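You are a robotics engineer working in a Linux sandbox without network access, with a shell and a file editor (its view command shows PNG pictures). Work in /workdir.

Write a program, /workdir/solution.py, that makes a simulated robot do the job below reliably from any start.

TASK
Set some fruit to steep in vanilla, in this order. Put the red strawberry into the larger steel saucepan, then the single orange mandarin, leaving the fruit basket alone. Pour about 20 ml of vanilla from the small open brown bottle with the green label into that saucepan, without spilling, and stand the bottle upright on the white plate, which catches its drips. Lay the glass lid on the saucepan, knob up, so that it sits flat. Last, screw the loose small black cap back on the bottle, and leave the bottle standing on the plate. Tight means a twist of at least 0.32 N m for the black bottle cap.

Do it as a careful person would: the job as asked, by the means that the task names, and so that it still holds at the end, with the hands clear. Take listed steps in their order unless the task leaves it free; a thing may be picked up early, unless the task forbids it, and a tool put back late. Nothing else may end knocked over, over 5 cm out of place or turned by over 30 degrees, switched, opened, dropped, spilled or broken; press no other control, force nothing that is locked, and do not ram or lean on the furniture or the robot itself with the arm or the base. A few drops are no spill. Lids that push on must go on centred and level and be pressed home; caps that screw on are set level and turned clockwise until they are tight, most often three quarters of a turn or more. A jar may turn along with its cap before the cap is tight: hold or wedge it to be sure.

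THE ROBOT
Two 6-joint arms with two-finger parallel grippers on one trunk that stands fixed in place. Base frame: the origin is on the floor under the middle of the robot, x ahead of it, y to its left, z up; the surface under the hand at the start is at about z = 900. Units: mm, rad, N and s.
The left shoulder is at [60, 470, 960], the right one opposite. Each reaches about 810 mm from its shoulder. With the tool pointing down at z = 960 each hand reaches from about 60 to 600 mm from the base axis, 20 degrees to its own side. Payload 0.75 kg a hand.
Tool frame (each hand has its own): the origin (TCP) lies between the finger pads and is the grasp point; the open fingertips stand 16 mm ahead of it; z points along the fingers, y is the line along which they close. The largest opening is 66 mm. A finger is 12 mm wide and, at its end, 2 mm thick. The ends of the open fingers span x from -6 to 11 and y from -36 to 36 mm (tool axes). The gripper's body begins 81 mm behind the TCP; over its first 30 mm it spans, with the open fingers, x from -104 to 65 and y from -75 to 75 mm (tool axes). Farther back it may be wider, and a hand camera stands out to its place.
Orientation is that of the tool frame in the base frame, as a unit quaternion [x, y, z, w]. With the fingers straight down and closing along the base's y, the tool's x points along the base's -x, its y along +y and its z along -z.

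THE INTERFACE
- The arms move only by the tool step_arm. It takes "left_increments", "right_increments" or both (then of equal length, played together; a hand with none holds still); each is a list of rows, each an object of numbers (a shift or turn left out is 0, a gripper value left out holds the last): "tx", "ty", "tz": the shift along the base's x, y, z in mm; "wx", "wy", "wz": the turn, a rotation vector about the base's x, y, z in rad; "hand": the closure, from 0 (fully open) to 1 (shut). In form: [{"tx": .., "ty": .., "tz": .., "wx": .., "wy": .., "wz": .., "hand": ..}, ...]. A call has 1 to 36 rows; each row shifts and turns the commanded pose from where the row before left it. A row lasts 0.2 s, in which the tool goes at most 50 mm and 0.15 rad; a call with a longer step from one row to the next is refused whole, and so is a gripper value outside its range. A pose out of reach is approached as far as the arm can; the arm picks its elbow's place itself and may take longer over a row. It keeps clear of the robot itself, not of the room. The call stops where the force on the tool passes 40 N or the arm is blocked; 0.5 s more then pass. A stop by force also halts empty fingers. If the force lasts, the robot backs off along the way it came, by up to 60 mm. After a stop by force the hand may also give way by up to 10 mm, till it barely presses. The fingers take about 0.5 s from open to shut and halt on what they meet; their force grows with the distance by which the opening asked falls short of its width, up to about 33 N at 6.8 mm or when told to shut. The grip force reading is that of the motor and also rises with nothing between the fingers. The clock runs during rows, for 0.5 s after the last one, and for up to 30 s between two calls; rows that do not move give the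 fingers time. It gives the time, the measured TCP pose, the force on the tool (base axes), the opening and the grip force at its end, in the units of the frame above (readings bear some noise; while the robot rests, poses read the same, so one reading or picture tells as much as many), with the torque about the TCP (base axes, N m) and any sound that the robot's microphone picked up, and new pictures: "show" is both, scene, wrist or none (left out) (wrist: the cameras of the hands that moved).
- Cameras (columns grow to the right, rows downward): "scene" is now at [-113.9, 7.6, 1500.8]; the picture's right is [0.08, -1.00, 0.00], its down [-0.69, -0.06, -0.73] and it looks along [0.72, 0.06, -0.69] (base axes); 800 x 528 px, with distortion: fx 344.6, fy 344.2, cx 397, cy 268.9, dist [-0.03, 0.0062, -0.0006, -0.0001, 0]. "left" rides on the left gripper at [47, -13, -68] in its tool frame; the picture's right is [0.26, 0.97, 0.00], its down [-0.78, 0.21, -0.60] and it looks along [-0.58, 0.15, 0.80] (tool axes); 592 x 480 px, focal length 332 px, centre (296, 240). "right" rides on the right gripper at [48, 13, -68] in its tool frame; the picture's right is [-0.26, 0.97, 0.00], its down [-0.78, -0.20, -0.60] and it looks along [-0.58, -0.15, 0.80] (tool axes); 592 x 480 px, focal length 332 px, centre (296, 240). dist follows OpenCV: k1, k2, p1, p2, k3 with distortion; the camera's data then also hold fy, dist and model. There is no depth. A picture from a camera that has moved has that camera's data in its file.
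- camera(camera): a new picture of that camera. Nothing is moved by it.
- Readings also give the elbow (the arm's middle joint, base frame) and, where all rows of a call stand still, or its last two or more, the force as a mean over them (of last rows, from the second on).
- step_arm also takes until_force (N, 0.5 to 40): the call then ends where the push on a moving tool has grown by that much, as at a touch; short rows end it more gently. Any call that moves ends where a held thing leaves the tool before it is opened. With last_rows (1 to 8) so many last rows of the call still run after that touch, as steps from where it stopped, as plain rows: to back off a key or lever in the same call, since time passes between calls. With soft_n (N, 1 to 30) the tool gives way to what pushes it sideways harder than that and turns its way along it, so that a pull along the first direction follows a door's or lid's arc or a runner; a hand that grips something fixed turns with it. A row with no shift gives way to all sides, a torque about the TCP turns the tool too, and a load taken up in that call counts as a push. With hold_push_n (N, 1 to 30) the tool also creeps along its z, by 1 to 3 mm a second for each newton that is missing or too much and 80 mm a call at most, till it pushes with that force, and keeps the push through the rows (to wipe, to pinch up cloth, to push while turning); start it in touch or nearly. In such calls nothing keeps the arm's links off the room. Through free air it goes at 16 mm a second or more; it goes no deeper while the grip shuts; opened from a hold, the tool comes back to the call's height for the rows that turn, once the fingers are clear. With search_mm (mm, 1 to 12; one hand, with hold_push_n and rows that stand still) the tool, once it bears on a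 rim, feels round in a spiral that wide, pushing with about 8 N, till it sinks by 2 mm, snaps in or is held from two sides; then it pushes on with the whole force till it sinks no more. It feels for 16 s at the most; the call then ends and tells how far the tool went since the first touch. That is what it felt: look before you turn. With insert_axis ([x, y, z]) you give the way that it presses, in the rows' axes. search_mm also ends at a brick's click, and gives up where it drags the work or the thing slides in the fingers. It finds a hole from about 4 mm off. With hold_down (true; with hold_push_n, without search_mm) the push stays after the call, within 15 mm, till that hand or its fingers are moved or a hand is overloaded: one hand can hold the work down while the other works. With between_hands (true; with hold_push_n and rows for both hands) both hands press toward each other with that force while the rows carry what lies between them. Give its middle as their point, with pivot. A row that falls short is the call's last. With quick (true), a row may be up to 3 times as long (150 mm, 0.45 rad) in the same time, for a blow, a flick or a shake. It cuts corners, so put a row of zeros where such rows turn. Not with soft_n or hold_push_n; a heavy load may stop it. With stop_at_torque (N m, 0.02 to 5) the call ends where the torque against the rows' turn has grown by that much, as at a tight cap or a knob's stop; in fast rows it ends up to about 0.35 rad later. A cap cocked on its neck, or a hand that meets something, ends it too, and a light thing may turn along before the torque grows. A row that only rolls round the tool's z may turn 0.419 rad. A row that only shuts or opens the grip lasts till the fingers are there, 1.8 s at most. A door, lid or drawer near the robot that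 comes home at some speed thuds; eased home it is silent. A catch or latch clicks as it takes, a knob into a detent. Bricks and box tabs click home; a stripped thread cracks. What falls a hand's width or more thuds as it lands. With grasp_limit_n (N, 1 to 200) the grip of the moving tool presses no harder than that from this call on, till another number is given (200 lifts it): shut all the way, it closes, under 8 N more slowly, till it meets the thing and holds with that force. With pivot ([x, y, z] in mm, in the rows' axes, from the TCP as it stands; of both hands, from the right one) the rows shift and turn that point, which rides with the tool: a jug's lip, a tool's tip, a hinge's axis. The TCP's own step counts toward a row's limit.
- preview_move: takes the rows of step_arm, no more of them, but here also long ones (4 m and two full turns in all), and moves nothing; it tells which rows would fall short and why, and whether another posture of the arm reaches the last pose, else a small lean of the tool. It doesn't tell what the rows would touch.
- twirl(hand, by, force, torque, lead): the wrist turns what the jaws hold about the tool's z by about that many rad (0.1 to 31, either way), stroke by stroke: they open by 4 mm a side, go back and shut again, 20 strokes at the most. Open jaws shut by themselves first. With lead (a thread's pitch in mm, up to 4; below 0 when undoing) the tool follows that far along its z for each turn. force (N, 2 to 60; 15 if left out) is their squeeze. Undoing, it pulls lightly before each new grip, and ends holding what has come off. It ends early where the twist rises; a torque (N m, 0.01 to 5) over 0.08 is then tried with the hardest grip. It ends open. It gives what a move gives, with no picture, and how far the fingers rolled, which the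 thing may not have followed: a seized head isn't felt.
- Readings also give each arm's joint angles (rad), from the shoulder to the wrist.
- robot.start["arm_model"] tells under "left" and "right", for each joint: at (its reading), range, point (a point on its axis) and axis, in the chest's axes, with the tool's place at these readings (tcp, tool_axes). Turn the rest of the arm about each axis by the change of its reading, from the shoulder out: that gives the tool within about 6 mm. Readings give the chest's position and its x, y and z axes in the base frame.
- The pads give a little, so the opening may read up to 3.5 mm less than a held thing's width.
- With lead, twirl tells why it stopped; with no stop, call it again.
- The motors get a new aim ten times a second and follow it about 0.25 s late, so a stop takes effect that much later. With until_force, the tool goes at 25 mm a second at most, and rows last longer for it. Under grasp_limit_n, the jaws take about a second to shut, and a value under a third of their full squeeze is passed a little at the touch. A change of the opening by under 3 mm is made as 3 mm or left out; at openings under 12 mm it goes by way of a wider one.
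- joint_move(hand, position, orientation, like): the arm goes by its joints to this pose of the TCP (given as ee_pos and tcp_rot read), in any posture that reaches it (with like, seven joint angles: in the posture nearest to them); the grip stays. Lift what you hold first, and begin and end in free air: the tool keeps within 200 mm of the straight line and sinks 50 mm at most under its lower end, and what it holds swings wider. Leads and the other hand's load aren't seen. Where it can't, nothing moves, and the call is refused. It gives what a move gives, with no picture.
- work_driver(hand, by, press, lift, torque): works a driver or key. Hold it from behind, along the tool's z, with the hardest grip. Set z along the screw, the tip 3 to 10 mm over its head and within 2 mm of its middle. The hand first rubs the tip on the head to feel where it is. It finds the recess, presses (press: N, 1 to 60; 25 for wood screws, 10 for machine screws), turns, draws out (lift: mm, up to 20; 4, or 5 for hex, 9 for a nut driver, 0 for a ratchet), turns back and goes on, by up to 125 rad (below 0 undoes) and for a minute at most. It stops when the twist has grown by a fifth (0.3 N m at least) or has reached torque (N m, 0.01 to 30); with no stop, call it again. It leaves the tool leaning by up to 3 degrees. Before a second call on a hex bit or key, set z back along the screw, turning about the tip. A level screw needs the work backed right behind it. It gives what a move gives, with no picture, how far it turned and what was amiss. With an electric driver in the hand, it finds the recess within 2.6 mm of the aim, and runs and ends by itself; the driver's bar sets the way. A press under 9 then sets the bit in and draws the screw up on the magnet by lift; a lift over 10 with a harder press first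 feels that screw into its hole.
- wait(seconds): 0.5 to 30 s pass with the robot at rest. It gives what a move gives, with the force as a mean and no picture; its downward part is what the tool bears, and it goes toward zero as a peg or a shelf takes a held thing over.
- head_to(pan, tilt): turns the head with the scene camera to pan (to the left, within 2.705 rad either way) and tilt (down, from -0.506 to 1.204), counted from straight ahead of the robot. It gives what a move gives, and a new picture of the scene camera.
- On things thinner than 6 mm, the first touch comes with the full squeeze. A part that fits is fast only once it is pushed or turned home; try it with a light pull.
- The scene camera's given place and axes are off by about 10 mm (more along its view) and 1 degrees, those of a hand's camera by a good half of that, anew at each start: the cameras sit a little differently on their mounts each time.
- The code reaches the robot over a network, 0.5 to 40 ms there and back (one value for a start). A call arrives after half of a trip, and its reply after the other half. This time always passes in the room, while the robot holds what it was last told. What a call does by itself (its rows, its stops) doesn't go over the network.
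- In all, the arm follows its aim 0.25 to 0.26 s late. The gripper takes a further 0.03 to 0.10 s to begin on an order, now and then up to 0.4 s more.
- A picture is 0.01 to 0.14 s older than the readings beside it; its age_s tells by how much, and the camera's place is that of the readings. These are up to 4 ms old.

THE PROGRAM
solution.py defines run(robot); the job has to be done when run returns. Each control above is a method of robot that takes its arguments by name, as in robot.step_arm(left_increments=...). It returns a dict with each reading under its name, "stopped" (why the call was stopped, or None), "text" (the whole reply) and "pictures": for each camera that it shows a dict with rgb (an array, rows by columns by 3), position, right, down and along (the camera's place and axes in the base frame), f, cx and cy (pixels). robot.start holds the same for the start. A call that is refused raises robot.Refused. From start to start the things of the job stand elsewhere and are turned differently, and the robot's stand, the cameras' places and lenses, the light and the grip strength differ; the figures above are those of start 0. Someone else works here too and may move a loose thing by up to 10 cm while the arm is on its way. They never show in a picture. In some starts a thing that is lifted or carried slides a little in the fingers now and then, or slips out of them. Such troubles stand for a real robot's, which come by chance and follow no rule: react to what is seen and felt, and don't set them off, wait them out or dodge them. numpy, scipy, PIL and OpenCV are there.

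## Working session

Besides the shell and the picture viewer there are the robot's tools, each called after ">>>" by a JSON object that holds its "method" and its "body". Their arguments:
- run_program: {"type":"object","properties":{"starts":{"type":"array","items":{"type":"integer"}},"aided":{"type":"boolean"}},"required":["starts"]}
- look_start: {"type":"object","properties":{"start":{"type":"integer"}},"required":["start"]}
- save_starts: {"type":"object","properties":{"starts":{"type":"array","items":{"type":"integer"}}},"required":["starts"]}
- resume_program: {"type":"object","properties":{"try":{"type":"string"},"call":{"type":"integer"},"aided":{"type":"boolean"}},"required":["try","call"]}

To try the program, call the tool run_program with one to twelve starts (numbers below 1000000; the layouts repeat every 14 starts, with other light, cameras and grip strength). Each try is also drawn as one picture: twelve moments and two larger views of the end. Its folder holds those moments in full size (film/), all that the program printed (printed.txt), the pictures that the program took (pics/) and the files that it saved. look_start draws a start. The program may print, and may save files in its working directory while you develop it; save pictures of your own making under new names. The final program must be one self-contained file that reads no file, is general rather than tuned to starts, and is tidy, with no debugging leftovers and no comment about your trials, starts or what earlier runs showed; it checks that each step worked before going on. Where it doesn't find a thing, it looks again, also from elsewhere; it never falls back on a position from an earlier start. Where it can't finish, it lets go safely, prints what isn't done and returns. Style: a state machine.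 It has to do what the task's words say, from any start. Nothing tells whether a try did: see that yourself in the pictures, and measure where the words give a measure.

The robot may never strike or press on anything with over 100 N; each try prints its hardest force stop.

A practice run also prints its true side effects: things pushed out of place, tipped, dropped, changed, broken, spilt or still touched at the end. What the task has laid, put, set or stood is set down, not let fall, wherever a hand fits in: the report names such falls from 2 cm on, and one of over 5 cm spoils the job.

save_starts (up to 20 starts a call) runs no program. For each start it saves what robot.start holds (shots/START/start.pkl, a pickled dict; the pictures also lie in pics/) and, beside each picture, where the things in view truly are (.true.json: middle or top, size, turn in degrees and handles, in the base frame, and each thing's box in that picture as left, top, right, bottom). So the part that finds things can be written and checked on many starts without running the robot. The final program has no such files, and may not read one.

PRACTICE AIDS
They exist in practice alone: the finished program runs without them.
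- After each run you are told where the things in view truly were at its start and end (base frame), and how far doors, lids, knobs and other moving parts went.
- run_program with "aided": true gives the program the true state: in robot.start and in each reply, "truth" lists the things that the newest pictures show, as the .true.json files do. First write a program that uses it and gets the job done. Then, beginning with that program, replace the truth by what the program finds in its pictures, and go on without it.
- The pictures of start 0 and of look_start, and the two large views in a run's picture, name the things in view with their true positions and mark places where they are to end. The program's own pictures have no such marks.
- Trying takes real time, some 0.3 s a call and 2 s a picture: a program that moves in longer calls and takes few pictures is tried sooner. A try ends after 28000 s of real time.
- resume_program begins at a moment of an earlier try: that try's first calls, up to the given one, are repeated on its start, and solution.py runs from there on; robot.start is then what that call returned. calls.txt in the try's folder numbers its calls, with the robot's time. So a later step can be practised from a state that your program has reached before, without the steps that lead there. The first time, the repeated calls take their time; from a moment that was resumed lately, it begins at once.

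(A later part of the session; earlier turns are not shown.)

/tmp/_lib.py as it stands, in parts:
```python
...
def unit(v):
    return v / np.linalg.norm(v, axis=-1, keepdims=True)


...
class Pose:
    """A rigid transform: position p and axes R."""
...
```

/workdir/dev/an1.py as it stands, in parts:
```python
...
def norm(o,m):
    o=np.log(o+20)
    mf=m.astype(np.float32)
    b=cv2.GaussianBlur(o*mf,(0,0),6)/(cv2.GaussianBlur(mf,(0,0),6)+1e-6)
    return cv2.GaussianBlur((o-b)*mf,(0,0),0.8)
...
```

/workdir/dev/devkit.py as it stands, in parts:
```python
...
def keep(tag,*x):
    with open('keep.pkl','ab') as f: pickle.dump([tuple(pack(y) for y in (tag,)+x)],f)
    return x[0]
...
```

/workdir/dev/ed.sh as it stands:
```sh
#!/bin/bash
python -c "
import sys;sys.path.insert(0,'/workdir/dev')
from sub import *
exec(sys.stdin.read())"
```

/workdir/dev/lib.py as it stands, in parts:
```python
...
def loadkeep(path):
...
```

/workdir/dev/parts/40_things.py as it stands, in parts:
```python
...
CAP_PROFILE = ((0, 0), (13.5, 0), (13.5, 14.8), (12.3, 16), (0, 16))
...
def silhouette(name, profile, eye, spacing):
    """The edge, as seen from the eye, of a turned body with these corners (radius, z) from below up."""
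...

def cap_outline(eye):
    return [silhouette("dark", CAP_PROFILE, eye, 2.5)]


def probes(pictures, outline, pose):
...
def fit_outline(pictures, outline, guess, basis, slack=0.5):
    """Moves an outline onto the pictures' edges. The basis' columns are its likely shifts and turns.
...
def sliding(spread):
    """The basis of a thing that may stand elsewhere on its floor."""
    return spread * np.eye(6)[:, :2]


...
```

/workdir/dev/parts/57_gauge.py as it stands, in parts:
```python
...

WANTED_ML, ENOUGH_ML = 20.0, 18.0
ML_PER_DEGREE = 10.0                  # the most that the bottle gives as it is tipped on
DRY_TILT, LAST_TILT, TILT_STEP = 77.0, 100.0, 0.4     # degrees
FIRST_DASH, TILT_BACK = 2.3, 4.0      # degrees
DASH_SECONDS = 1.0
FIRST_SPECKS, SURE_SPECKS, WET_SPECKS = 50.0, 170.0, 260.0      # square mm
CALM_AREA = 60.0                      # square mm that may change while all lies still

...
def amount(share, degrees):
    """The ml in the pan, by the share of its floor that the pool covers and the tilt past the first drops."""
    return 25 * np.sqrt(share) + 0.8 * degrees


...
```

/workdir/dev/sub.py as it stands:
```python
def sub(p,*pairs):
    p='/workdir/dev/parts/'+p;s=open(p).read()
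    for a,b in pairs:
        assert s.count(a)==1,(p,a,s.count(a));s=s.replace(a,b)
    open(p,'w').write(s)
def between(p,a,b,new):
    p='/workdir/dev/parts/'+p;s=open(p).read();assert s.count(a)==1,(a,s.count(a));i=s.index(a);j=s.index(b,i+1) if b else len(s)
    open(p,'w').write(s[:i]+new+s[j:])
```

```bash
cd /workdir/dev; ./ed.sh <<'E'
sub('40_things.py',('''def cap_outline(eye):
    return [silhouette("dark", CAP_PROFILE, eye, 2.5)]''','''def cap_outline(eye):
    """Blur takes half a pixel off a dark thing's edge."""
    name, points, tangents, outwards = silhouette("dark", CAP_PROFILE, eye, 2.5)
    return [(name, points - 0.0016 * np.linalg.norm(eye) * unit(outwards), tangents, outwards)]'''))
sub('57_gauge.py',('25 * np.sqrt(share) + 0.8 * degrees','21 * np.sqrt(share) + 1.5 * degrees'))
between('57_gauge.py','WANTED_ML, ENOUGH_ML','CALM_AREA','''WANTED_ML, ENOUGH_ML = 20.0, 18.0
ML_PER_DEGREE = 10.0                  # the most that the bottle gives as it is tipped on
DRY_TILT, LAST_TILT, TILT_STEP = 77.0, 100.0, 0.4     # degrees
FIRST_DASH, TILT_BACK = 2.3, 4.0      # degrees past the first drops, and back after each dash
DASH_SECONDS = 1.0
FIRST_SPECKS, SURE_SPECKS, WET_SPECKS = 50.0, 170.0, 260.0      # square mm
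''')
E
cat > t74.py <<'E'
from v import *
import re
# close-up cap fits (align / hold / sight) with the old and the new outline
old=lambda eye:[silhouette("dark", CAP_PROFILE, eye, 2.5)]
for d in sorted(glob.glob('/workdir/runs/057_*'))[:10]:
    K=loadkeep(d+'/keep.pkl');out=[]
    for k in K:
        if k[0]=='sight' and k[2]=='cap' and k[3] is not None: p,pose=k[1],Pose(k[3])
        elif k[0]=='fit' and k[2]=='cap': p,pose=k[1],k[3]
        elif k[0]=='hold' and k[2]=='cap': p=copy.copy(k[1]);p.pose=k[3];pose=k[4]
        else: continue
        a=fit_outline([p],old,pose,sliding(1.5),0.4);b=fit_outline([p],cap_outline,pose,sliding(1.5),0.4)
        out.append('%s %.2f>%.2f d%.1f'%(k[0][0],a[1],b[1],np.linalg.norm(a[0].p-b[0].p)))
    print(d[-8:],out)
E
python t74.py; sed -n 300,670p parts/65_states.py
```

```text
start105 ['s 0.57>1.00 d0.3', 's 0.52>0.91 d0.8', 'f 0.98>0.98 d0.0', 'f 0.89>0.91 d0.1', 'h 0.67>0.67 d0.1', 'h 0.96>0.96 d0.0']
start109 ['s 0.54>0.91 d0.6', 's 0.52>0.85 d0.9', 'f 0.98>0.98 d0.0', 'f 0.98>0.98 d0.1', 'h 0.64>0.60 d0.1', 'h 0.64>0.62 d0.1']
_start53 ['s 0.61>0.98 d0.3', 's 0.54>0.89 d0.6', 'f 1.00>1.00 d0.0', 'f 0.91>0.98 d0.1', 'h 0.48>0.48 d0.2', 'h 0.68>0.64 d0.1']
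_start54 ['s 0.85>1.00 d0.1', 's 0.83>1.00 d0.2', 'f 1.00>1.00 d0.1', 'f 1.00>1.00 d0.1', 'h 1.00>1.00 d0.0', 'h 0.44>0.54 d0.2']
_start55 ['s 0.57>0.89 d0.7', 's 0.89>0.96 d0.2', 'f 1.00>1.00 d0.0', 'f 1.00>1.00 d0.1', 'h 0.64>0.60 d0.1', 'h 0.72>0.72 d0.1']
_start57 ['s 0.87>1.00 d0.1', 's 0.54>0.89 d0.6', 'f 1.00>1.00 d0.0', 'f 1.00>1.00 d0.1', 'h 0.69>0.62 d0.1', 'h 0.70>0.70 d0.2']
_start58 ['s 0.59>0.91 d0.1', 's 0.85>1.00 d0.2', 'f 0.96>0.98 d0.1', 'f 1.00>1.00 d0.0', 'h 0.77>0.77 d0.1', 'h 0.62>0.62 d0.2']
_start60 ['s 0.87>1.00 d0.2', 's 0.59>0.98 d0.4', 'f 1.00>1.00 d0.1', 'f 1.00>1.00 d0.1', 'h 0.78>0.70 d0.1', 'h 0.67>0.62 d0.1']
_start62 ['s 0.61>0.98 d0.7', 's 0.61>0.89 d0.9', 'f 1.00>1.00 d0.1', 'f 0.98>0.98 d0.0', 'h 0.86>0.86 d0.1', 'h 0.68>0.66 d0.1']
_start65 ['s 0.57>1.00 d0.9', 's 0.85>0.91 d0.3', 'f 1.00>1.00 d0.0', 'f 1.00>1.00 d0.0', 'h 0.71>0.72 d0.1', 'h 0.71>0.79 d0.2']
        raise Trouble("no vanilla comes from the bottle")

    def stand_bottle(self):
        arm = self.holder("bottle")
        self.seek("plate", OTHER[arm.hand])
        self.sight("cap", [self.view(self.arms[OTHER[arm.hand]])])
        self.alone(arm.hand)
        self.glance()
        stance = plan_standing(self.room, arm.hand, arm.held, arm.joints[3])
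        if stance is None:
            raise Trouble("there is no room for the bottle on the plate")
        self.put(arm, stance)
        if not self.room.on_plate(self.room.places["bottle"]):
            raise Trouble("the bottle does not stand on the plate")
        self.done.add("stood")

    # ---- the lid

    def take_lid(self):
        room, options = self.room, []
        self.seek("lid")
        self.glance()
        seat = room.places["pan"] + LID_SEAT * UP
        for hand in HANDS:
            for tilt in GRIPS["lid"].tilts:
                held = GRIPS["lid"].hold(tilt)
                laying = plan_stance(with_thing(room, "pan", None), hand, "lid", seat, held)
                grasp = laying and plan_stance(room, hand, "lid", room.places["lid"], held,
                                               forearm_roll(hand, laying.down))
                if grasp:
                    options.append((grasp.cost + laying.cost + 1.5 * tilt, grasp))
        if not options:
            raise Trouble("the lid is out of reach")
        self.take("lid", min(options, key=lambda option: option[0])[1])

    def lay_lid(self):
        arm, room = self.holder("lid"), self.room
        watcher = self.arms[OTHER[arm.hand]]
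        seat = self.review_pan(arm, "lay_lid") + LID_SEAT * UP
        stance = plan_stance(with_thing(room, "pan", None), arm.hand, "lid", seat, arm.held, arm.joints[3])
        if stance is None or self.failures.get("lay_lid") == 2:
            self.set_down(arm)
            raise Trouble("the lid has to be taken anew")
        if (bearing(arm.hand, arm.pose.p) - bearing(arm.hand, seat)) * INWARD[arm.hand] > -0.12:
            self.step_aside(arm)
        hand_points = hand_skin(arm.hand, MAX_OPENING)
        swept = np.vstack([pose.place(hand_points) for pose in (stance.down, stance.up, stance.back)]
                          + [forearm_skin(arm.hand, arm.solve(stance.up))])
        ring = stance.place + LID_RIM * radials(FULL_CIRCLE) + LID_RIM_HEIGHT * UP
        self.travel(watcher, plan_watch(watcher.hand, room.places["pan"], ring, swept, stance.down.place(hand_points)))
        stance = stance.at(self.confirm_pan(watcher, room.places["pan"]) + LID_SEAT * UP)
        self.travel(arm, stance.up)
        for _ in range(3):
            stance = self.hover_lid(arm, watcher, stance)
            arm.line(stance.down.shifted(-2 * UP), 20)
            note("lowered", arm, stance)
            if self.lid_sits(self.watch_lid(watcher, arm.pose @ arm.held, arm.wobble(stance.place))):
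                break
        self.let_go(arm)
        lid = self.watch_lid(watcher, Pose(stance.place), np.diag([4, 4, 2, 0.03, 0.03, 0]))
        room.places["lid"] = lid.p
        if not self.lid_sits(lid):
            raise Trouble("the lid does not sit flat")
        self.stowed |= {"lid", "pan"}
        self.done.add("covered")

    def watch_lid(self, watcher, guess, basis):
        """The pose in which the other hand sees the lid, which may hang askew by its knob."""
        picture = self.view(watcher)
        askew = about(0.03 * np.eye(6)[:, 3:5], guess.place(KNOB_HEIGHT * UP), guess.p)
        fits = [fit_outline([picture], lid_outline, guess.nudged(askew @ start), np.c_[basis, askew])
                for start in ((0, 0), (2.5, 0), (-2.5, 0), (0, 2.5), (0, -2.5))]
        lid, support, visible = max(fits, key=lambda fit: fit[1] - 0.5 * angle_between(fit[0].R[:, 2], guess.R[:, 2]))
        note("lid", picture, lid, self.room.places["pan"], support, visible)
        if not picture.located or support < 0.45 or visible < 0.2:
            raise Trouble("the lid is not to be seen over the pan")
        return lid

    def hover_lid(self, arm, watcher, stance):
        """Levels and centres the lid just over the rim, as the other hand sees it; returns the stance to lay it."""
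        for _ in range(5):
            self.feel_hold(arm)
            lid = self.watch_lid(watcher, arm.pose @ arm.held, arm.wobble(stance.place))
            arm.held = arm.pose.inverse() @ lid
            stance = stance.at(stance.place, arm.held)
            if (flat_distance(lid.p, stance.place) < 1.0 and 7 < lid.p[2] - stance.place[2] < 15
                    and angle_between(lid.R[:, 2], UP) < 0.035):
                break
            near = leaned_out(arm.hand, stance.down.shifted(11 * UP))
            arm.line(near, 30)
            arm.settle(near, within=0.7, along=UP, point=arm.held.p)
        return stance

    def lid_sits(self, lid):
        pan = self.room.places["pan"]
        return flat_distance(lid.p, pan) < 3 and lid.p[2] < pan[2] + LID_SEAT + 2

    # ---- the cap

    def take_cap(self):
        room, options = self.room, []
        self.seek("cap")
        self.glance()
        for hand in HANDS:
            grasp = plan_grasp(room, hand, "cap")
            if grasp is not None:
                options.append((grasp.cost + 10 * capping_place(room, hand)[1], grasp))
        if not options:
            self.done.discard("stood")
            raise Trouble("the bottle leaves no room to take the cap")
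        self.capper = self.arms[self.take("cap", min(options, key=lambda option: option[0])[1]).hand]

    def hold_bottle(self):
        room, holder = self.room, self.arms[OTHER[self.capper.hand]]
        aside = np.array([420, room.places["plate"][1] - 260 * INWARD[self.capper.hand], COUNTER + 75])
        waiting = Pose(aside, tool_axes(bearing(self.capper.hand, aside), 0))
        self.travel(self.capper, leaned_out(self.capper.hand, waiting))
        self.seek("plate", holder.hand)
        self.seek("bottle", holder.hand)
        bottle, _ = capping_place(room, self.capper.hand)
        stance = plan_stance(with_thing(room, "cap", None), holder.hand, "bottle", room.places["bottle"],
                             STEADYING, onward=[bottle.p, room.places["plate"] + PLATE_FLOOR * UP])
        if stance is None:
            raise Trouble("the bottle is out of reach")
        self.take("bottle", stance, lift=False)

    def facing(self, holder):
        """The turn of the held bottle about the upright."""
        axes = (holder.pose @ holder.held).R
        return Pose(R=rot_z(np.arctan2(axes[1, 0], axes[0, 0])))

    def shift_bottle(self, arm, bottle):
        """Moves the held bottle to another place and lean on the plate, barely lifting it."""
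        goal = bottle @ self.facing(arm) @ arm.held.inverse()
        lift = 5 if self.room.on_plate(self.room.places["bottle"]) else 35
        if np.linalg.norm(goal.p - arm.pose.p) > 4:
            arm.move(arm.through([arm.pose.shifted(lift * UP), goal.shifted(lift * UP)], 40))
            arm.settle(goal.shifted(3 * UP), within=2, along=UP)
        arm.line(goal.shifted(-4 * UP), 15)
        note("shifted", (arm.pose @ arm.held).p, bottle.p)
        self.room.places["bottle"] = at_height((arm.pose @ arm.held).p, bottle.p[2])

    def find_mouth(self, outline):
        """Brings the bottle within the capping hand's reach, which then looks twice at its mouth."""
        capper, holder, pictures = self.capper, self.holder("bottle"), []
        mouth = self.facing(holder) @ MOUTH
        tools = mouth @ Pose(10 * UP) @ capper.held.inverse(), mouth @ TWISTING.inverse()
        self.shift_bottle(holder, capping_place(self.room, capper.hand, tools)[0])
        guess = holder.pose @ holder.held @ MOUTH
        for side in (-18, 18):
            self.travel(capper, leaned_out(capper.hand, guess @ Pose([14, side, 30]) @ capper.held.inverse()), 80)
            pictures.append(capper.look())
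            if capper.load:
                self.feel_hold(capper)
                pictures[-1] = pictures[-1].hiding((capper.pose @ capper.held).place(1.05 * load_skin("cap")))
        pictures = [picture for picture in pictures if picture.located]
        mouth, support, visible = fit_outline(pictures, outline, guess, np.diag([4, 4, 1, 0, 0, 0])[:, :3], 0.3)
        note("mouth", pictures, guess, mouth, support, visible)
        if visible < 0.5 or capper.load and support < 0.35:
            raise Trouble("the bottle's mouth is not to be seen")
        return mouth

    def seat_cap(self):
        capper, mouth = self.capper, self.find_mouth(mouth_outline)
        self.check_hold(capper)
        axis = mouth.R[:, 2]

        def tool(height):
            return mouth @ Pose(height * UP) @ capper.held.inverse()
        capper.line(tool(10), 40)
        capper.settle(tool(5), within=1.0, along=axis, point=capper.held.p)
        capper.look()
        capper.settle(tool(4), within=0.6, along=axis, point=capper.held.p)
        for _ in range(4):
            capper.line(tool(-CAP_SEAT - 4), 15)
            self.feel_hold(capper)
            capper.look()
            depth = -mouth.local((capper.pose @ capper.held).p)[2]
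            note("seating", mouth.local((capper.pose @ capper.held).p))
            if depth > CAP_SEAT - 1.5:
                break
        else:
            raise Trouble("the cap does not go onto the neck")
        capper.load = None
        capper.grip(GRIPS["cap"].width + 10)
        self.cap_seat = mouth @ Pose(-min(depth, CAP_SEAT + 2) * UP)
        self.turned, self.twist = 0.0, 0.0
        self.done.add("seated")

    def return_to_cap(self):
        """Brings the fingers back round the cap, after they have lost it on the neck."""
        capper = self.capper
        capper.held = TWISTING
        capper.grip(MAX_OPENING)
        seat = self.find_mouth(capped_outline) @ Pose(-(CAP_SEAT + 2) * UP)
        for height in (15, 0):
            tool = seat @ Pose(height * UP) @ TWISTING.inverse()
            capper.line(leaned_out(capper.hand, tool), 40)
        capper.settle(tool, within=1.2, point=TWISTING.p)
        self.cap_seat = seat

    def feel_cap(self):
        """A cap that the fingers miss again and again is no longer on the neck."""
        if abs(self.capper.opening - GRIPS["cap"].width) < 2.5:
            self.misses = 0
            return
        self.cap_seat, self.misses = None, self.misses + 1
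        if self.misses > 2:
            self.done.discard("seated")
        raise Trouble("the fingers have lost the cap")

    def retake_cap(self, way, held):
        """Takes the cap anew, with the wrist wound back for a stroke."""
        capper, start = self.capper, rolled(self.cap_seat @ held.inverse(), -way * STROKE / 2)
        capper.grip(GRIPS["cap"].width + 10, rows=1)
        capper.line(start, 300)
        capper.settle(start, within=1.2, point=held.p, tries=2)
        capper.grip(0, rows=1)
        self.feel_cap()

    def stroke(self, way):
        """Turns the cap, while the shoulder keeps it down on the neck. Tells whether it may have bound."""
        capper, first = self.capper, self.capper.joints
        pressed = first + (way > 0) * PRESS
        stopped = capper.play(pressed + np.outer(np.linspace(0, way * STROKE, 16), ROLL),
                              stop_at_torque=BINDING_TWIST if way > 0 else 1.0)
        note("stroke", capper, 0, stopped)
        self.turned += capper.joints[5] - first[5]
        self.feel_cap()
        return bool(stopped) or capper.twist > BINDING_TWIST

    def wrench(self, wanted):
        """Turns the cap on by small steps while it binds, till it has taken the wanted twist."""
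        bound, self.twist = self.twist > BINDING_TWIST, 0.0
        for step in range(20):
            self.capper.play([self.capper.joints + 0.02 * ROLL], still=3)
            note("stroke", self.capper, 0, None)
            self.twist = max(self.twist, self.capper.twist)
            self.feel_cap()
            if self.twist > wanted or step > 3 and not bound and self.twist < BINDING_TWIST:
                break

    def tighten_cap(self):
        for _ in range(MOST_STROKES):
            self.feel_hold(self.holder("bottle"))
            self.retake_cap(1, TWISTING)
            before = self.twist
            if before <= BINDING_TWIST and not self.stroke(1):
                continue
            early = self.turned < LEAST_TURN
            self.wrench(COCKED_TWIST if early else FIRM_TWIST)
            if early and self.twist > COCKED_TWIST:
                break
            if self.twist > FIRM_TWIST or min(before, self.twist) > LEAST_TWIST:
                return self.done.add("tight")
        held = GRIPS["cap"].hold(0)
        for _ in range(min(int(self.turned / STROKE) + 1, 5)):
            self.retake_cap(-1, held)
            self.stroke(-1)
        self.capper.load, self.capper.held, self.cap_seat = "cap", held, None
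        self.done.discard("seated")
        raise Trouble("the cap does not run on its thread")

    def leave_bottle(self):
        holder = self.holder("bottle")
        self.rise(self.arms[OTHER[holder.hand]])
        self.alone(holder.hand)
        self.shift_bottle(holder, Pose(self.room.places["plate"] + PLATE_FLOOR * UP))
        self.let_go(holder)

    def inspect(self):
        if not self.room.on_plate(self.seek("bottle")):
            self.done.discard("stood")
            raise Trouble("the bottle does not stand on the plate")
        self.done.add("left")

    def await_calm(self):
        """Watches through the lid till the fruit, which the vanilla may have set adrift, lies still."""
        pan = self.room.places["pan"]
        arm = self.alone(min(HANDS, key=lambda hand: flat_distance(pan, SHOULDER[hand])))
        self.travel(arm, overhead(arm.hand, pan))
        self.rig.call("wait", seconds=2)
        picture, changes = self.view(arm), []
        while len(changes) < MOST_WAITS and (len(changes) < 2 or max(changes[-2:]) > CALM_AREA):
            lookout = Lookout([picture], pan)
            self.rig.call("wait", seconds=3)
            picture = arm.picture()
            changes.append(lookout.change(picture))
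            note("calm", changes[-1])
        self.done.add("calm")

    # ---- when a step has not worked

    def recover(self):
        """Brings the hands into free air, without what has slipped from them."""
        for arm in self.arms.values():
            if arm.load and not self.still_holds(arm):
                below = (arm.pose @ arm.held).p
                self.room.places[arm.load] = at_height(below, self.room.floor(arm.load, below))
                arm.load = None
        capping = "stood" in self.done and ("cap" in self.loads() or self.cap_seat is not None)
        for arm in sorted(self.arms.values(), key=lambda arm: -arm.pose.p[2]):
            if arm.load == "bottle" and "stood" not in self.done:
                self.tip(arm, 1, 0, 45)
            elif arm.load == "bottle":
                if not capping:
                    self.leave_bottle()
                continue
            self.rise(arm)

    def set_down(self, arm):
        """Stands the load where it came from, or else on a free spot."""
        name, room = arm.load, self.room
        spots = [spot for spot in (room.places[name], *room.free_spots(name))
                 if room.is_free(name, spot) and (name == "cap" or name in FRUIT or not room.on_plate(spot))]
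        stance = next(filter(None, (plan_stance(room, arm.hand, name, spot, arm.held, arm.joints[3])
                                    for spot in spots)), None)
        if stance is None:
            raise Trouble(f"there is no place to set the {name} down")
        self.alone(arm.hand)
        self.lower(arm, stance)
        self.let_go(arm)

    def retire(self, arm):
        """Takes a hand out of the way; the lid and the bottle stay level."""
        if arm.load in ("lid", "bottle"):
            self.step_aside(arm)
        else:
            self.travel(arm, self.rest_pose(arm.hand))

    def clear_hands(self):
        """Sets down what is held, the bottle first, and takes the hands out of the way."""
        arms = sorted(self.arms.values(), key=lambda arm: -arm.pose.p[2])
        moves = [lambda arm=arm: self.retire(arm) for arm in arms if arm.load != "bottle"]
        for arm in sorted(arms, key=lambda arm: arm.load != "bottle"):
            if arm.load:
                standing = arm.load == "bottle" and "stood" in self.done
                moves += [self.leave_bottle if standing else lambda arm=arm: self.set_down(arm),
                          lambda arm=arm: self.retire(arm)]
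        for move in moves:
            try:
                move()
            except Trouble as trouble:
                print(f"While clearing the hands: {trouble}.")

    def left_undone(self):
        return ([f"put the {name} into the saucepan" for name in self.fruit]
                + [text for step, text in STEPS.items() if step not in self.done])

    def work(self):
        state = self.next_state()
        for _ in range(MOST_STEPS):
            note("state", state)
            try:
                getattr(self, state)()
                state = self.next_state()
            except (Trouble, np.linalg.LinAlgError, cv2.error) as trouble:
                print(f"{state}: {trouble}")
                note("trouble", state, trouble)
                self.failures[state] = self.failures.get(state, 0) + 1
                if self.failures[state] > ATTEMPTS:
                    break
                state = "recover"
            if state == "done":
                break
        self.clear_hands()
        undone = self.left_undone()
        print("Not done: " + "; ".join(undone) + "." if undone else f"Done, with about {self.poured:.0f} ml poured.")


def run(robot):
```

```bash
cd /workdir/dev; python final.py; cp ../solution.py final_v3.py; wc -l ../solution.py; grep -n "note(\|# dev" ../solution.py | head; python -c "import ast;ast.parse(open('/workdir/solution.py').read())"
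```

```text
unused: []
undefined: []
2607 lines; too long: []
2606 ../solution.py
```

>>> {"method": "run_program", "body": {"starts": [120,121,122,123,124,125,126,127,128,129]}}

```text
start 120: the program ran to its end; ended at 632 s after 440 calls; force stops 1, the hardest at 40 N; side effects: none; picture: runs/062_start120/film.png
truly, at the start (base frame, mm): strawberry middle [424.0, -285.0, 922.0], turned -128.0 degrees; saucepan middle [693.0, -20.0, 949.0], turned 0.0 degrees; mandarin middle [569.0, 125.0, 923.0], turned 4.0 degrees; vanilla extract bottle middle [541.0, -335.0, 962.0], turned 170.0 degrees; side plate middle [373.0, -114.0, 910.0], turned 18.0 degrees; saucepan lid middle [390.0, 205.0, 929.0], turned 176.0 degrees; black bottle cap middle [422.0, -98.0, 914.0], turned 18.0 degrees; silicone spatula middle [430.0, 450.0, 906.0], turned -90.0 degrees
truly, at the end (base frame, mm): saucepan middle [666.0, -61.0, 949.0], turned -2.0 degrees; mandarin middle [597.0, -104.0, 927.0], turned -80.0 degrees; vanilla extract bottle middle [373.0, -113.0, 968.0], turned -167.0 degrees; side plate middle [373.0, -114.0, 910.0], turned 18.0 degrees; saucepan lid middle [583.0, -58.0, 1015.0], turned 82.0 degrees; silicone spatula middle [430.0, 450.0, 906.0], turned -90.0 degrees; black bottle cap middle [373.0, -113.0, 1025.0], turned 177.0 degrees; hob power key middle [644.0, 455.0, 903.0], slid to -0.0 (shut 0.0, open 2.0); ramekin middle [650.0, -460.0, 923.0], turned -90.0 degrees; back right ring key middle [644.0, 557.0, 903.0], slid to -0.0 (shut 0.0, open 2.0); front right ring key middle [644.0, 583.0, 903.0], slid to -0.0 (shut 0.0, open 2.0); top baking drawer middle [495.0, 315.0, 756.0], slid to 0.0 (shut 0.0, open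 380.0); whisk middle [730.0, -340.0, 927.0], turned 3.0 degrees
truly, parts that move: hob power key slides from 0 (shut) to 2 (open) mm: -0 at the start, -0 to -0 on the way, -0 at the end; hob plus key slides from 0 (shut) to 2 (open) mm: -0 at the start, -0 to -0 on the way, -0 at the end; hob minus key slides from 0 (shut) to 2 (open) mm: -0 at the start, -0 to -0 on the way, -0 at the end; front right ring key slides from 0 (shut) to 2 (open) mm: -0 at the start, -0 to -0 on the way, -0 at the end; back left ring key slides from 0 (shut) to 2 (open) mm: -0 at the start, -0 to -0 on the way, -0 at the end; top baking drawer slides from 0 (shut) to 380 (open) mm: 0 at the start, 0 to 0 on the way, 0 at the end; dial turns from 0 (shut) to 355 (open) degrees: 0 at the start, 0 to 0 on the way, 0 at the end; back right ring key slides from 0 (shut) to 2 (open) mm: -0 at the start, -0 to -0 on the way, -0 at the end
Done, with about 22 ml poured.

start 121: the program ran to its end; ended at 1707 s after 1057 calls; force stops 17, the hardest at 40 N; side effects: none; picture: runs/062_start121/film.png
truly, at the start (base frame, mm): strawberry middle [294.0, -306.0, 922.0], turned -5.0 degrees; saucepan middle [693.0, -20.0, 949.0], turned 0.0 degrees; mandarin middle [563.0, 222.0, 923.0], turned 161.0 degrees; vanilla extract bottle middle [545.0, -209.0, 962.0], turned -132.0 degrees; side plate middle [395.0, -60.0, 910.0], turned -90.0 degrees; saucepan lid middle [362.0, 186.0, 929.0], turned -171.0 degrees; black bottle cap middle [395.0, -112.0, 914.0], turned -90.0 degrees; silicone spatula middle [430.0, 450.0, 906.0], turned -90.0 degrees
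truly, at the end (base frame, mm): saucepan middle [660.0, -38.0, 949.0], turned 6.0 degrees; mandarin middle [590.0, -91.0, 928.0], turned -56.0 degrees; vanilla extract bottle middle [393.0, -60.0, 968.0], turned -148.0 degrees; side plate middle [395.0, -60.0, 910.0], turned -90.0 degrees; saucepan lid middle [578.0, -46.0, 1015.0], turned 162.0 degrees; silicone spatula middle [430.0, 450.0, 906.0], turned -90.0 degrees; hob power key middle [644.0, 455.0, 903.0], slid to -0.0 (shut 0.0, open 2.0); black bottle cap middle [393.0, -60.0, 1025.0], turned -92.0 degrees; hob plus key middle [644.0, 492.0, 903.0], slid to -0.0 (shut 0.0, open 2.0); ramekin middle [650.0, -460.0, 923.0], turned -90.0 degrees; hob minus key middle [644.0, 520.0, 903.0], slid to -0.0 (shut 0.0, open 2.0); back right ring key middle [644.0, 557.0, 903.0], slid to -0.0 (shut 0.0, open 2.0); front right ring key middle [644.0, 583.0, 903.0], slid to -0.0 (shut 0.0, open 2.0); back left ring key middle [644.0, 609.0, 903.0], slid to -0.0 (shut 0.0, open 2.0); top baking drawer middle [495.0, 315.0, 756.0], slid to 0.0 (shut 0.0, open 380.0); whisk middle [730.0, -340.0, 927.0], turned 3.0 degrees
truly, parts that move: hob power key slides from 0 (shut) to 2 (open) mm: -0 at the start, -0 to -0 on the way, -0 at the end; hob plus key slides from 0 (shut) to 2 (open) mm: -0 at the start, -0 to -0 on the way, -0 at the end; hob minus key slides from 0 (shut) to 2 (open) mm: -0 at the start, -0 to -0 on the way, -0 at the end; back right ring key slides from 0 (shut) to 2 (open) mm: -0 at the start, -0 to -0 on the way, -0 at the end; front right ring key slides from 0 (shut) to 2 (open) mm: -0 at the start, -0 to -0 on the way, -0 at the end; back left ring key slides from 0 (shut) to 2 (open) mm: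 -0 at the start, -0 to -0 on the way, -0 at the end; front left ring key slides from 0 (shut) to 2 (open) mm: -0 at the start, -0 to -0 on the way, -0 at the end; top baking drawer slides from 0 (shut) to 380 (open) mm: 0 at the start, 0 to 0 on the way, 0 at the end
lay_lid: the lid is not to be seen over the pan
lay_lid: the lid is not to be seen over the pan
lay_lid: the lid has to be taken anew
Done, with about 19 ml poured.

start 122: the program ran to its end; ended at 621 s after 429 calls; force stops 0; side effects: mandarin was let fall 2 cm into its place; picture: runs/062_start122/film.png
truly, at the start (base frame, mm): strawberry middle [452.0, -222.0, 922.0], turned 25.0 degrees; saucepan middle [693.0, 30.0, 949.0], turned 0.0 degrees; mandarin middle [560.0, 188.0, 923.0], turned 16.0 degrees; vanilla extract bottle middle [529.0, -199.0, 962.0], turned 172.0 degrees; side plate middle [395.0, -10.0, 910.0], turned -90.0 degrees; saucepan lid middle [365.0, 228.0, 929.0], turned 87.0 degrees; silicone spatula middle [430.0, 500.0, 906.0], turned -90.0 degrees; ramekin middle [650.0, -410.0, 923.0], turned -90.0 degrees; hob power key middle [644.0, 505.0, 903.0], slid to -0.0 (shut 0.0, open 2.0); hob plus key middle [644.0, 542.0, 903.0], slid to -0.0 (shut 0.0, open 2.0); hob minus key middle [644.0, 570.0, 903.0], slid to -0.0 (shut 0.0, open 2.0)
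truly, at the end (base frame, mm): strawberry middle [538.0, 86.0, 921.0], turned 27.0 degrees; saucepan middle [655.0, 43.0, 949.0], turned -5.0 degrees; mandarin middle [584.0, 86.0, 935.0], turned 86.0 degrees; vanilla extract bottle middle [392.0, -11.0, 968.0], turned -165.0 degrees; side plate middle [394.0, -10.0, 910.0], turned -91.0 degrees; saucepan lid middle [572.0, 51.0, 1015.0], turned 0.0 degrees; silicone spatula middle [430.0, 500.0, 906.0], turned -90.0 degrees; ramekin middle [650.0, -410.0, 923.0], turned -90.0 degrees; black bottle cap middle [392.0, -11.0, 1025.0], turned -164.0 degrees; whisk middle [730.0, -290.0, 927.0], turned 3.0 degrees; top baking drawer middle [495.0, 365.0, 756.0], slid to 0.0 (shut 0.0, open 380.0)
truly, parts that move: hob power key slides from 0 (shut) to 2 (open) mm: -0 at the start, -0 to -0 on the way, -0 at the end; hob plus key slides from 0 (shut) to 2 (open) mm: -0 at the start, -0 to -0 on the way, -0 at the end; hob minus key slides from 0 (shut) to 2 (open) mm: -0 at the start, -0 to -0 on the way, -0 at the end; top baking drawer slides from 0 (shut) to 380 (open) mm: 0 at the start, 0 to 0 on the way, 0 at the end; dial turns from 0 (shut) to 355 (open) degrees: 0 at the start, 0 to 0 on the way, 0 at the end; second baking drawer slides from 0 (shut) to 380 (open) mm: 0 at the start, 0 to 0 on the way, 0 at the end; back right ring key slides from 0 (shut) to 2 (open) mm: -0 at the start, -0 to -0 on the way, -0 at the end; front right ring key slides from 0 (shut) to 2 (open) mm: -0 at the start, -0 to -0 on the way, -0 at the end
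Done, with about 19 ml poured.

start 123: the program ran to its end; ended at 698 s after 463 calls; force stops 0; side effects: mandarin was let fall 2 cm into its place; picture: runs/062_start123/film.png
truly, at the start (base frame, mm): strawberry middle [315.0, -209.0, 922.0], turned 55.0 degrees; saucepan middle [692.0, 95.0, 949.0], turned 3.0 degrees; mandarin middle [568.0, 267.0, 923.0], turned 99.0 degrees; vanilla extract bottle middle [443.0, -152.0, 962.0], turned 158.0 degrees; side plate middle [374.0, 5.0, 910.0], turned -178.0 degrees; saucepan lid middle [403.0, 299.0, 929.0], turned 174.0 degrees; black bottle cap middle [322.0, 4.0, 914.0], turned -179.0 degrees; ramekin middle [650.0, -360.0, 923.0], turned -90.0 degrees
truly, at the end (base frame, mm): strawberry middle [601.0, 39.0, 921.0], turned -69.0 degrees; saucepan middle [680.0, 94.0, 949.0], turned 0.0 degrees; mandarin middle [561.0, 63.0, 927.0], turned -62.0 degrees; vanilla extract bottle middle [372.0, 3.0, 968.0], turned 166.0 degrees; side plate middle [374.0, 5.0, 910.0], turned -179.0 degrees; saucepan lid middle [597.0, 95.0, 1015.0], turned 80.0 degrees; silicone spatula middle [430.0, 550.0, 906.0], turned -90.0 degrees; ramekin middle [650.0, -360.0, 923.0], turned -90.0 degrees; hob power key middle [644.0, 555.0, 903.0], slid to -0.0 (shut 0.0, open 2.0); hob plus key middle [644.0, 592.0, 903.0], slid to -0.0 (shut 0.0, open 2.0); top baking drawer middle [495.0, 415.0, 756.0], slid to 0.0 (shut 0.0, open 380.0); hob minus key middle [644.0, 620.0, 903.0], slid to -0.0 (shut 0.0, open 2.0); black bottle cap middle [372.0, 3.0, 1025.0], turned -135.0 degrees
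truly, parts that move: hob power key slides from 0 (shut) to 2 (open) mm: -0 at the start, -0 to -0 on the way, -0 at the end; hob plus key slides from 0 (shut) to 2 (open) mm: -0 at the start, -0 to -0 on the way, -0 at the end; top baking drawer slides from 0 (shut) to 380 (open) mm: 0 at the start, 0 to 0 on the way, 0 at the end; hob minus key slides from 0 (shut) to 2 (open) mm: -0 at the start, -0 to -0 on the way, -0 at the end; dial turns from 0 (shut) to 355 (open) degrees: 0 at the start, 0 to 0 on the way, 0 at the end; back right ring key slides from 0 (shut) to 2 (open) mm: -0 at the start, -0 to -0 on the way, -0 at the end; second baking drawer slides from 0 (shut) to 380 (open) mm: 0 at the start, 0 to 0 on the way, 0 at the end
lower_fruit: the left arm was stopped: stopped in row 6 (left hand): the held thing left the tool; the commanded pose is now the measured one
Done, with about 21 ml poured.

start 124: the program ran to its end; ended at 629 s after 425 calls; force stops 0; side effects: none; picture: runs/062_start124/film.png
truly, at the start (base frame, mm): strawberry middle [413.0, -210.0, 922.0], turned -156.0 degrees; saucepan middle [693.0, 30.0, 949.0], turned 0.0 degrees; mandarin middle [551.0, 203.0, 923.0], turned 80.0 degrees; vanilla extract bottle middle [480.0, -210.0, 962.0], turned 73.0 degrees; side plate middle [371.0, -1.0, 910.0], turned 94.0 degrees; saucepan lid middle [376.0, 243.0, 929.0], turned -4.0 degrees; silicone spatula middle [430.0, 500.0, 906.0], turned -90.0 degrees; hob power key middle [644.0, 505.0, 903.0], slid to -0.0 (shut 0.0, open 2.0); ramekin middle [650.0, -410.0, 923.0], turned -90.0 degrees; hob plus key middle [644.0, 542.0, 903.0], slid to -0.0 (shut 0.0, open 2.0); hob minus key middle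 [644.0, 570.0, 903.0], slid to -0.0 (shut 0.0, open 2.0); back right ring key middle [644.0, 607.0, 903.0], slid to -0.0 (shut 0.0, open 2.0)
truly, at the end (base frame, mm): strawberry middle [620.0, 20.0, 921.0], turned 63.0 degrees; saucepan middle [655.0, 40.0, 949.0], turned -8.0 degrees; vanilla extract bottle middle [369.0, 0.0, 968.0], turned 89.0 degrees; side plate middle [371.0, -1.0, 910.0], turned 94.0 degrees; saucepan lid middle [573.0, 52.0, 1015.0], turned 69.0 degrees; silicone spatula middle [430.0, 500.0, 906.0], turned -90.0 degrees; ramekin middle [650.0, -410.0, 923.0], turned -90.0 degrees; top baking drawer middle [495.0, 365.0, 756.0], slid to 0.0 (shut 0.0, open 380.0); whisk middle [730.0, -290.0, 927.0], turned 3.0 degrees; black bottle cap middle [369.0, 0.0, 1025.0], turned -102.0 degrees
truly, parts that move: hob power key slides from 0 (shut) to 2 (open) mm: -0 at the start, -0 to -0 on the way, -0 at the end; hob plus key slides from 0 (shut) to 2 (open) mm: -0 at the start, -0 to -0 on the way, -0 at the end; hob minus key slides from 0 (shut) to 2 (open) mm: -0 at the start, -0 to -0 on the way, -0 at the end; back right ring key slides from 0 (shut) to 2 (open) mm: -0 at the start, -0 to -0 on the way, -0 at the end; top baking drawer slides from 0 (shut) to 380 (open) mm: 0 at the start, 0 to 0 on the way, 0 at the end; dial turns from 0 (shut) to 355 (open) degrees: 0 at the start, 0 to 0 on the way, 0 at the end; front right ring key slides from 0 (shut) to 2 (open) mm: -0 at the start, -0 to -0 on the way, -0 at the end; second baking drawer slides from 0 (shut) to 380 (open) mm: 0 at the start, 0 to 0 on the way, 0 at the end
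draw_pan: the pan is not where it was
leave_bottle: the left arm cannot reach [ 346.   36. 1042.]
recover: the left arm cannot reach [ 346.   36. 1042.]
recover: the left arm cannot reach [ 346.   36. 1042.]
recover: the left arm cannot reach [ 346.   36. 1042.]
recover: the left arm cannot reach [ 346.   36. 1042.]
recover: the left arm cannot reach [ 346.   36. 1042.]
recover: the left arm cannot reach [ 346.   36. 1042.]
Not done: leave the bottle on the plate.

start 125: the program ran to its end; ended at 615 s after 429 calls; force stops 0; side effects: none; picture: runs/062_start125/film.png
truly, at the start (base frame, mm): strawberry middle [369.0, -250.0, 922.0], turned 127.0 degrees; saucepan middle [693.0, 80.0, 949.0], turned 0.0 degrees; mandarin middle [569.0, 277.0, 923.0], turned 92.0 degrees; vanilla extract bottle middle [414.0, -123.0, 962.0], turned 6.0 degrees; side plate middle [393.0, 65.0, 910.0], turned -175.0 degrees; saucepan lid middle [414.0, 305.0, 929.0], turned -179.0 degrees; black bottle cap middle [341.0, 60.0, 914.0], turned -175.0 degrees; ramekin middle [650.0, -360.0, 923.0], turned -90.0 degrees
truly, at the end (base frame, mm): strawberry middle [570.0, 87.0, 921.0], turned -110.0 degrees; saucepan middle [680.0, 88.0, 949.0], turned -2.0 degrees; mandarin middle [634.0, 69.0, 935.0], turned 20.0 degrees; vanilla extract bottle middle [392.0, 65.0, 968.0], turned 52.0 degrees; side plate middle [394.0, 65.0, 910.0], turned -175.0 degrees; saucepan lid middle [598.0, 90.0, 1016.0], turned -111.0 degrees; silicone spatula middle [430.0, 550.0, 906.0], turned -90.0 degrees; black bottle cap middle [392.0, 65.0, 1025.0], turned -70.0 degrees; ramekin middle [650.0, -360.0, 923.0], turned -90.0 degrees; hob power key middle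 [644.0, 555.0, 903.0], slid to -0.0 (shut 0.0, open 2.0); top baking drawer middle [495.0, 415.0, 756.0], slid to 0.0 (shut 0.0, open 380.0); hob minus key middle [644.0, 620.0, 903.0], slid to -0.0 (shut 0.0, open 2.0)
truly, parts that move: hob power key slides from 0 (shut) to 2 (open) mm: -0 at the start, -0 to -0 on the way, -0 at the end; top baking drawer slides from 0 (shut) to 380 (open) mm: 0 at the start, 0 to 0 on the way, 0 at the end; hob minus key slides from 0 (shut) to 2 (open) mm: -0 at the start, -0 to -0 on the way, -0 at the end; dial turns from 0 (shut) to 355 (open) degrees: 0 at the start, 0 to 0 on the way, 0 at the end; second baking drawer slides from 0 (shut) to 380 (open) mm: 0 at the start, 0 to 0 on the way, 0 at the end
Done, with about 20 ml poured.

start 126: the program ran to its end; ended at 649 s after 439 calls; force stops 6, the hardest at 40 N; side effects: none; picture: runs/062_start126/film.png
truly, at the start (base frame, mm): strawberry middle [351.0, -232.0, 922.0], turned 55.0 degrees; saucepan middle [693.0, 30.0, 949.0], turned 0.0 degrees; mandarin middle [563.0, 234.0, 923.0], turned -156.0 degrees; vanilla extract bottle middle [431.0, -210.0, 962.0], turned -119.0 degrees; side plate middle [395.0, -10.0, 910.0], turned -90.0 degrees; saucepan lid middle [401.0, 246.0, 929.0], turned -12.0 degrees; silicone spatula middle [430.0, 500.0, 906.0], turned -90.0 degrees; hob power key middle [644.0, 505.0, 903.0], slid to -0.0 (shut 0.0, open 2.0); ramekin middle [650.0, -410.0, 923.0], turned -90.0 degrees; hob plus key middle [644.0, 542.0, 903.0], slid to -0.0 (shut 0.0, open 2.0); hob minus key middle [644.0, 570.0, 903.0], slid to -0.0 (shut 0.0, open 2.0)
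truly, at the end (base frame, mm): strawberry middle [621.0, 21.0, 921.0], turned 130.0 degrees; saucepan middle [654.0, 39.0, 949.0], turned -5.0 degrees; mandarin middle [610.0, 64.0, 936.0], turned -39.0 degrees; vanilla extract bottle middle [394.0, -12.0, 968.0], turned -99.0 degrees; side plate middle [395.0, -10.0, 910.0], turned -90.0 degrees; saucepan lid middle [572.0, 45.0, 1015.0], turned 68.0 degrees; silicone spatula middle [430.0, 500.0, 906.0], turned -90.0 degrees; ramekin middle [650.0, -410.0, 923.0], turned -90.0 degrees; hob power key middle [644.0, 505.0, 903.0], slid to -0.0 (shut 0.0, open 2.0); hob plus key middle [644.0, 542.0, 903.0], slid to -0.0 (shut 0.0, open 2.0); hob minus key middle [644.0, 570.0, 903.0], slid to -0.0 (shut 0.0, open 2.0); back right ring key middle [644.0, 607.0, 903.0], slid to -0.0 (shut 0.0, open 2.0); black bottle cap middle [394.0, -12.0, 1025.0], turned -101.0 degrees; whisk middle [730.0, -290.0, 927.0], turned 3.0 degrees; top baking drawer middle [495.0, 365.0, 756.0], slid to 0.0 (shut 0.0, open 380.0); front right ring key middle [644.0, 633.0, 903.0], slid to -0.0 (shut 0.0, open 2.0)
truly, parts that move: hob power key slides from 0 (shut) to 2 (open) mm: -0 at the start, -0 to -0 on the way, -0 at the end; hob plus key slides from 0 (shut) to 2 (open) mm: -0 at the start, -0 to -0 on the way, -0 at the end; hob minus key slides from 0 (shut) to 2 (open) mm: -0 at the start, -0 to -0 on the way, -0 at the end; back right ring key slides from 0 (shut) to 2 (open) mm: -0 at the start, -0 to -0 on the way, -0 at the end; top baking drawer slides from 0 (shut) to 380 (open) mm: 0 at the start, 0 to 0 on the way, 0 at the end; front right ring key slides from 0 (shut) to 2 (open) mm: -0 at the start, -0 to -0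 on the way, -0 at the end; dial turns from 0 (shut) to 355 (open) degrees: 0 at the start, 0 to 0 on the way, 0 at the end; back left ring key slides from 0 (shut) to 2 (open) mm: -0 at the start, -0 to -0 on the way, -0 at the end
Done, with about 20 ml poured.

start 127: the program ran to its end; ended at 619 s after 445 calls; force stops 0; side effects: none; picture: runs/062_start127/film.png
truly, at the start (base frame, mm): strawberry middle [339.0, -162.0, 922.0], turned 32.0 degrees; saucepan middle [714.0, 128.0, 949.0], turned -7.0 degrees; mandarin middle [580.0, 300.0, 923.0], turned -90.0 degrees; vanilla extract bottle middle [408.0, -121.0, 962.0], turned 107.0 degrees; side plate middle [373.0, 76.0, 910.0], turned 176.0 degrees; saucepan lid middle [399.0, 334.0, 929.0], turned 1.0 degrees; black bottle cap middle [321.0, 80.0, 914.0], turned 176.0 degrees
truly, at the end (base frame, mm): strawberry middle [584.0, 134.0, 920.0], turned -41.0 degrees; saucepan middle [714.0, 128.0, 949.0], turned -7.0 degrees; mandarin middle [677.0, 121.0, 928.0], turned -43.0 degrees; vanilla extract bottle middle [374.0, 76.0, 968.0], turned 153.0 degrees; side plate middle [373.0, 76.0, 910.0], turned 176.0 degrees; saucepan lid middle [632.0, 138.0, 1015.0], turned 69.0 degrees; silicone spatula middle [430.0, 600.0, 906.0], turned -90.0 degrees; black bottle cap middle [374.0, 76.0, 1025.0], turned -69.0 degrees; ramekin middle [650.0, -310.0, 923.0], turned -90.0 degrees; hob power key middle [644.0, 605.0, 903.0], slid to -0.0 (shut 0.0, open 2.0); top baking drawer middle [495.0, 465.0, 756.0], slid to 0.0 (shut 0.0, open 380.0); measuring cup middle [704.0, 353.0, 928.0], turned -125.0 degrees
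truly, parts that move: hob power key slides from 0 (shut) to 2 (open) mm: -0 at the start, -0 to -0 on the way, -0 at the end; top baking drawer slides from 0 (shut) to 380 (open) mm: 0 at the start, 0 to 0 on the way, 0 at the end; hob plus key slides from 0 (shut) to 2 (open) mm: -0 at the start, -0 to -0 on the way, -0 at the end; dial turns from 0 (shut) to 355 (open) degrees: 0 at the start, 0 to 0 on the way, 0 at the end; hob minus key slides from 0 (shut) to 2 (open) mm: -0 at the start, -0 to -0 on the way, -0 at the end; back right ring key slides from 0 (shut) to 2 (open) mm: -0 at the start, -0 to -0 on the way, -0 at the end; second baking drawer slides from 0 (shut) to 380 (open) mm: 0 at the start, 0 to 0 on the way, 0 at the end
Done, with about 20 ml poured.

start 128: the program ran to its end; ended at 525 s after 371 calls; force stops 0; side effects: none; picture: runs/062_start128/film.png
truly, at the start (base frame, mm): strawberry middle [374.0, 39.0, 922.0], turned -143.0 degrees; saucepan middle [693.0, 230.0, 949.0], turned 0.0 degrees; mandarin middle [556.0, 432.0, 923.0], turned -91.0 degrees; vanilla extract bottle middle [485.0, -83.0, 962.0], turned 14.0 degrees; side plate middle [395.0, 190.0, 910.0], turned -90.0 degrees; saucepan lid middle [420.0, 400.0, 929.0], turned -90.0 degrees; black bottle cap middle [395.0, 138.0, 914.0], turned -90.0 degrees; tea towel middle [520.0, -728.0, 903.0], its own corners [[345.0, -626.0, 901.0], [348.0, -631.0, 903.0], [354.0, -629.0, 904.0], [359.0, -629.0, 906.0]], 26% lying open
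truly, at the end (base frame, mm): strawberry middle [573.0, 272.0, 929.0], turned -8.0 degrees; saucepan middle [693.0, 230.0, 949.0], turned 0.0 degrees; mandarin middle [633.0, 206.0, 935.0], turned -167.0 degrees; vanilla extract bottle middle [399.0, 194.0, 968.0], turned 58.0 degrees; side plate middle [395.0, 190.0, 910.0], turned -90.0 degrees; saucepan lid middle [610.0, 231.0, 1015.0], turned -103.0 degrees; black bottle cap middle [399.0, 194.0, 1025.0], turned -58.0 degrees; silicone spatula middle [430.0, 700.0, 906.0], turned -90.0 degrees; tea towel middle [520.0, -728.0, 903.0], its own corners [[345.0, -626.0, 901.0], [348.0, -631.0, 903.0], [354.0, -629.0, 904.0], [359.0, -629.0, 906.0]], 26% lying open; ramekin middle [650.0, -210.0, 923.0], turned -90.0 degrees; measuring cup middle [704.0, 453.0, 928.0], turned -125.0 degrees
truly, parts that move: top baking drawer slides from 0 (shut) to 380 (open) mm: 0 at the start, 0 to 0 on the way, 0 at the end; dial turns from 0 (shut) to 355 (open) degrees: 0 at the start, 0 to 0 on the way, 0 at the end; second baking drawer slides from 0 (shut) to 380 (open) mm: 0 at the start, 0 to 0 on the way, 0 at the end; hob plus key slides from 0 (shut) to 2 (open) mm: -0 at the start, -0 to -0 on the way, -0 at the end; hob power key slides from 0 (shut) to 2 (open) mm: -0 at the start, -0 to -0 on the way, -0 at the end
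Done, with about 19 ml poured.

start 129: the program ran to its end; ended at 656 s after 459 calls; force stops 14, the hardest at 40 N; side effects: none; picture: runs/062_start129/film.png
truly, at the start (base frame, mm): strawberry middle [320.0, -243.0, 922.0], turned -131.0 degrees; saucepan middle [693.0, 30.0, 949.0], turned 0.0 degrees; mandarin middle [566.0, 181.0, 923.0], turned 89.0 degrees; vanilla extract bottle middle [500.0, -159.0, 962.0], turned 170.0 degrees; side plate middle [395.0, -10.0, 910.0], turned -90.0 degrees; saucepan lid middle [371.0, 237.0, 929.0], turned 81.0 degrees; silicone spatula middle [430.0, 500.0, 906.0], turned -90.0 degrees; black bottle cap middle [395.0, -62.0, 914.0], turned -90.0 degrees
truly, at the end (base frame, mm): strawberry middle [524.0, 61.0, 920.0], turned -66.0 degrees; saucepan middle [660.0, 35.0, 949.0], turned -3.0 degrees; mandarin middle [597.0, -6.0, 935.0], turned 90.0 degrees; vanilla extract bottle middle [395.0, -11.0, 968.0], turned 159.0 degrees; side plate middle [395.0, -10.0, 910.0], turned -90.0 degrees; saucepan lid middle [577.0, 40.0, 1015.0], turned 165.0 degrees; silicone spatula middle [430.0, 500.0, 906.0], turned -90.0 degrees; ramekin middle [650.0, -410.0, 923.0], turned -90.0 degrees; black bottle cap middle [395.0, -11.0, 1025.0], turned -83.0 degrees; whisk middle [730.0, -290.0, 927.0], turned 3.0 degrees; top baking drawer middle [495.0, 365.0, 756.0], slid to 0.0 (shut 0.0, open 380.0)
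truly, parts that move: hob power key slides from 0 (shut) to 2 (open) mm: -0 at the start, -0 to -0 on the way, -0 at the end; hob plus key slides from 0 (shut) to 2 (open) mm: -0 at the start, -0 to -0 on the way, -0 at the end; hob minus key slides from 0 (shut) to 2 (open) mm: -0 at the start, -0 to -0 on the way, -0 at the end; top baking drawer slides from 0 (shut) to 380 (open) mm: 0 at the start, 0 to 0 on the way, 0 at the end; dial turns from 0 (shut) to 355 (open) degrees: 0 at the start, 0 to 0 on the way, 0 at the end; back left ring key slides from 0 (shut) to 2 (open) mm: -0 at the start, -0 to -0 on the way, -0 at the end; second baking drawer slides from 0 (shut) to 380 (open) mm: 0 at the start, 0 to 0 on the way, 0 at the end; back right ring key slides from 0 (shut) to 2 (open) mm: -0 at the start, -0 to -0 on the way, -0 at the end
Done, with about 21 ml poured.
```

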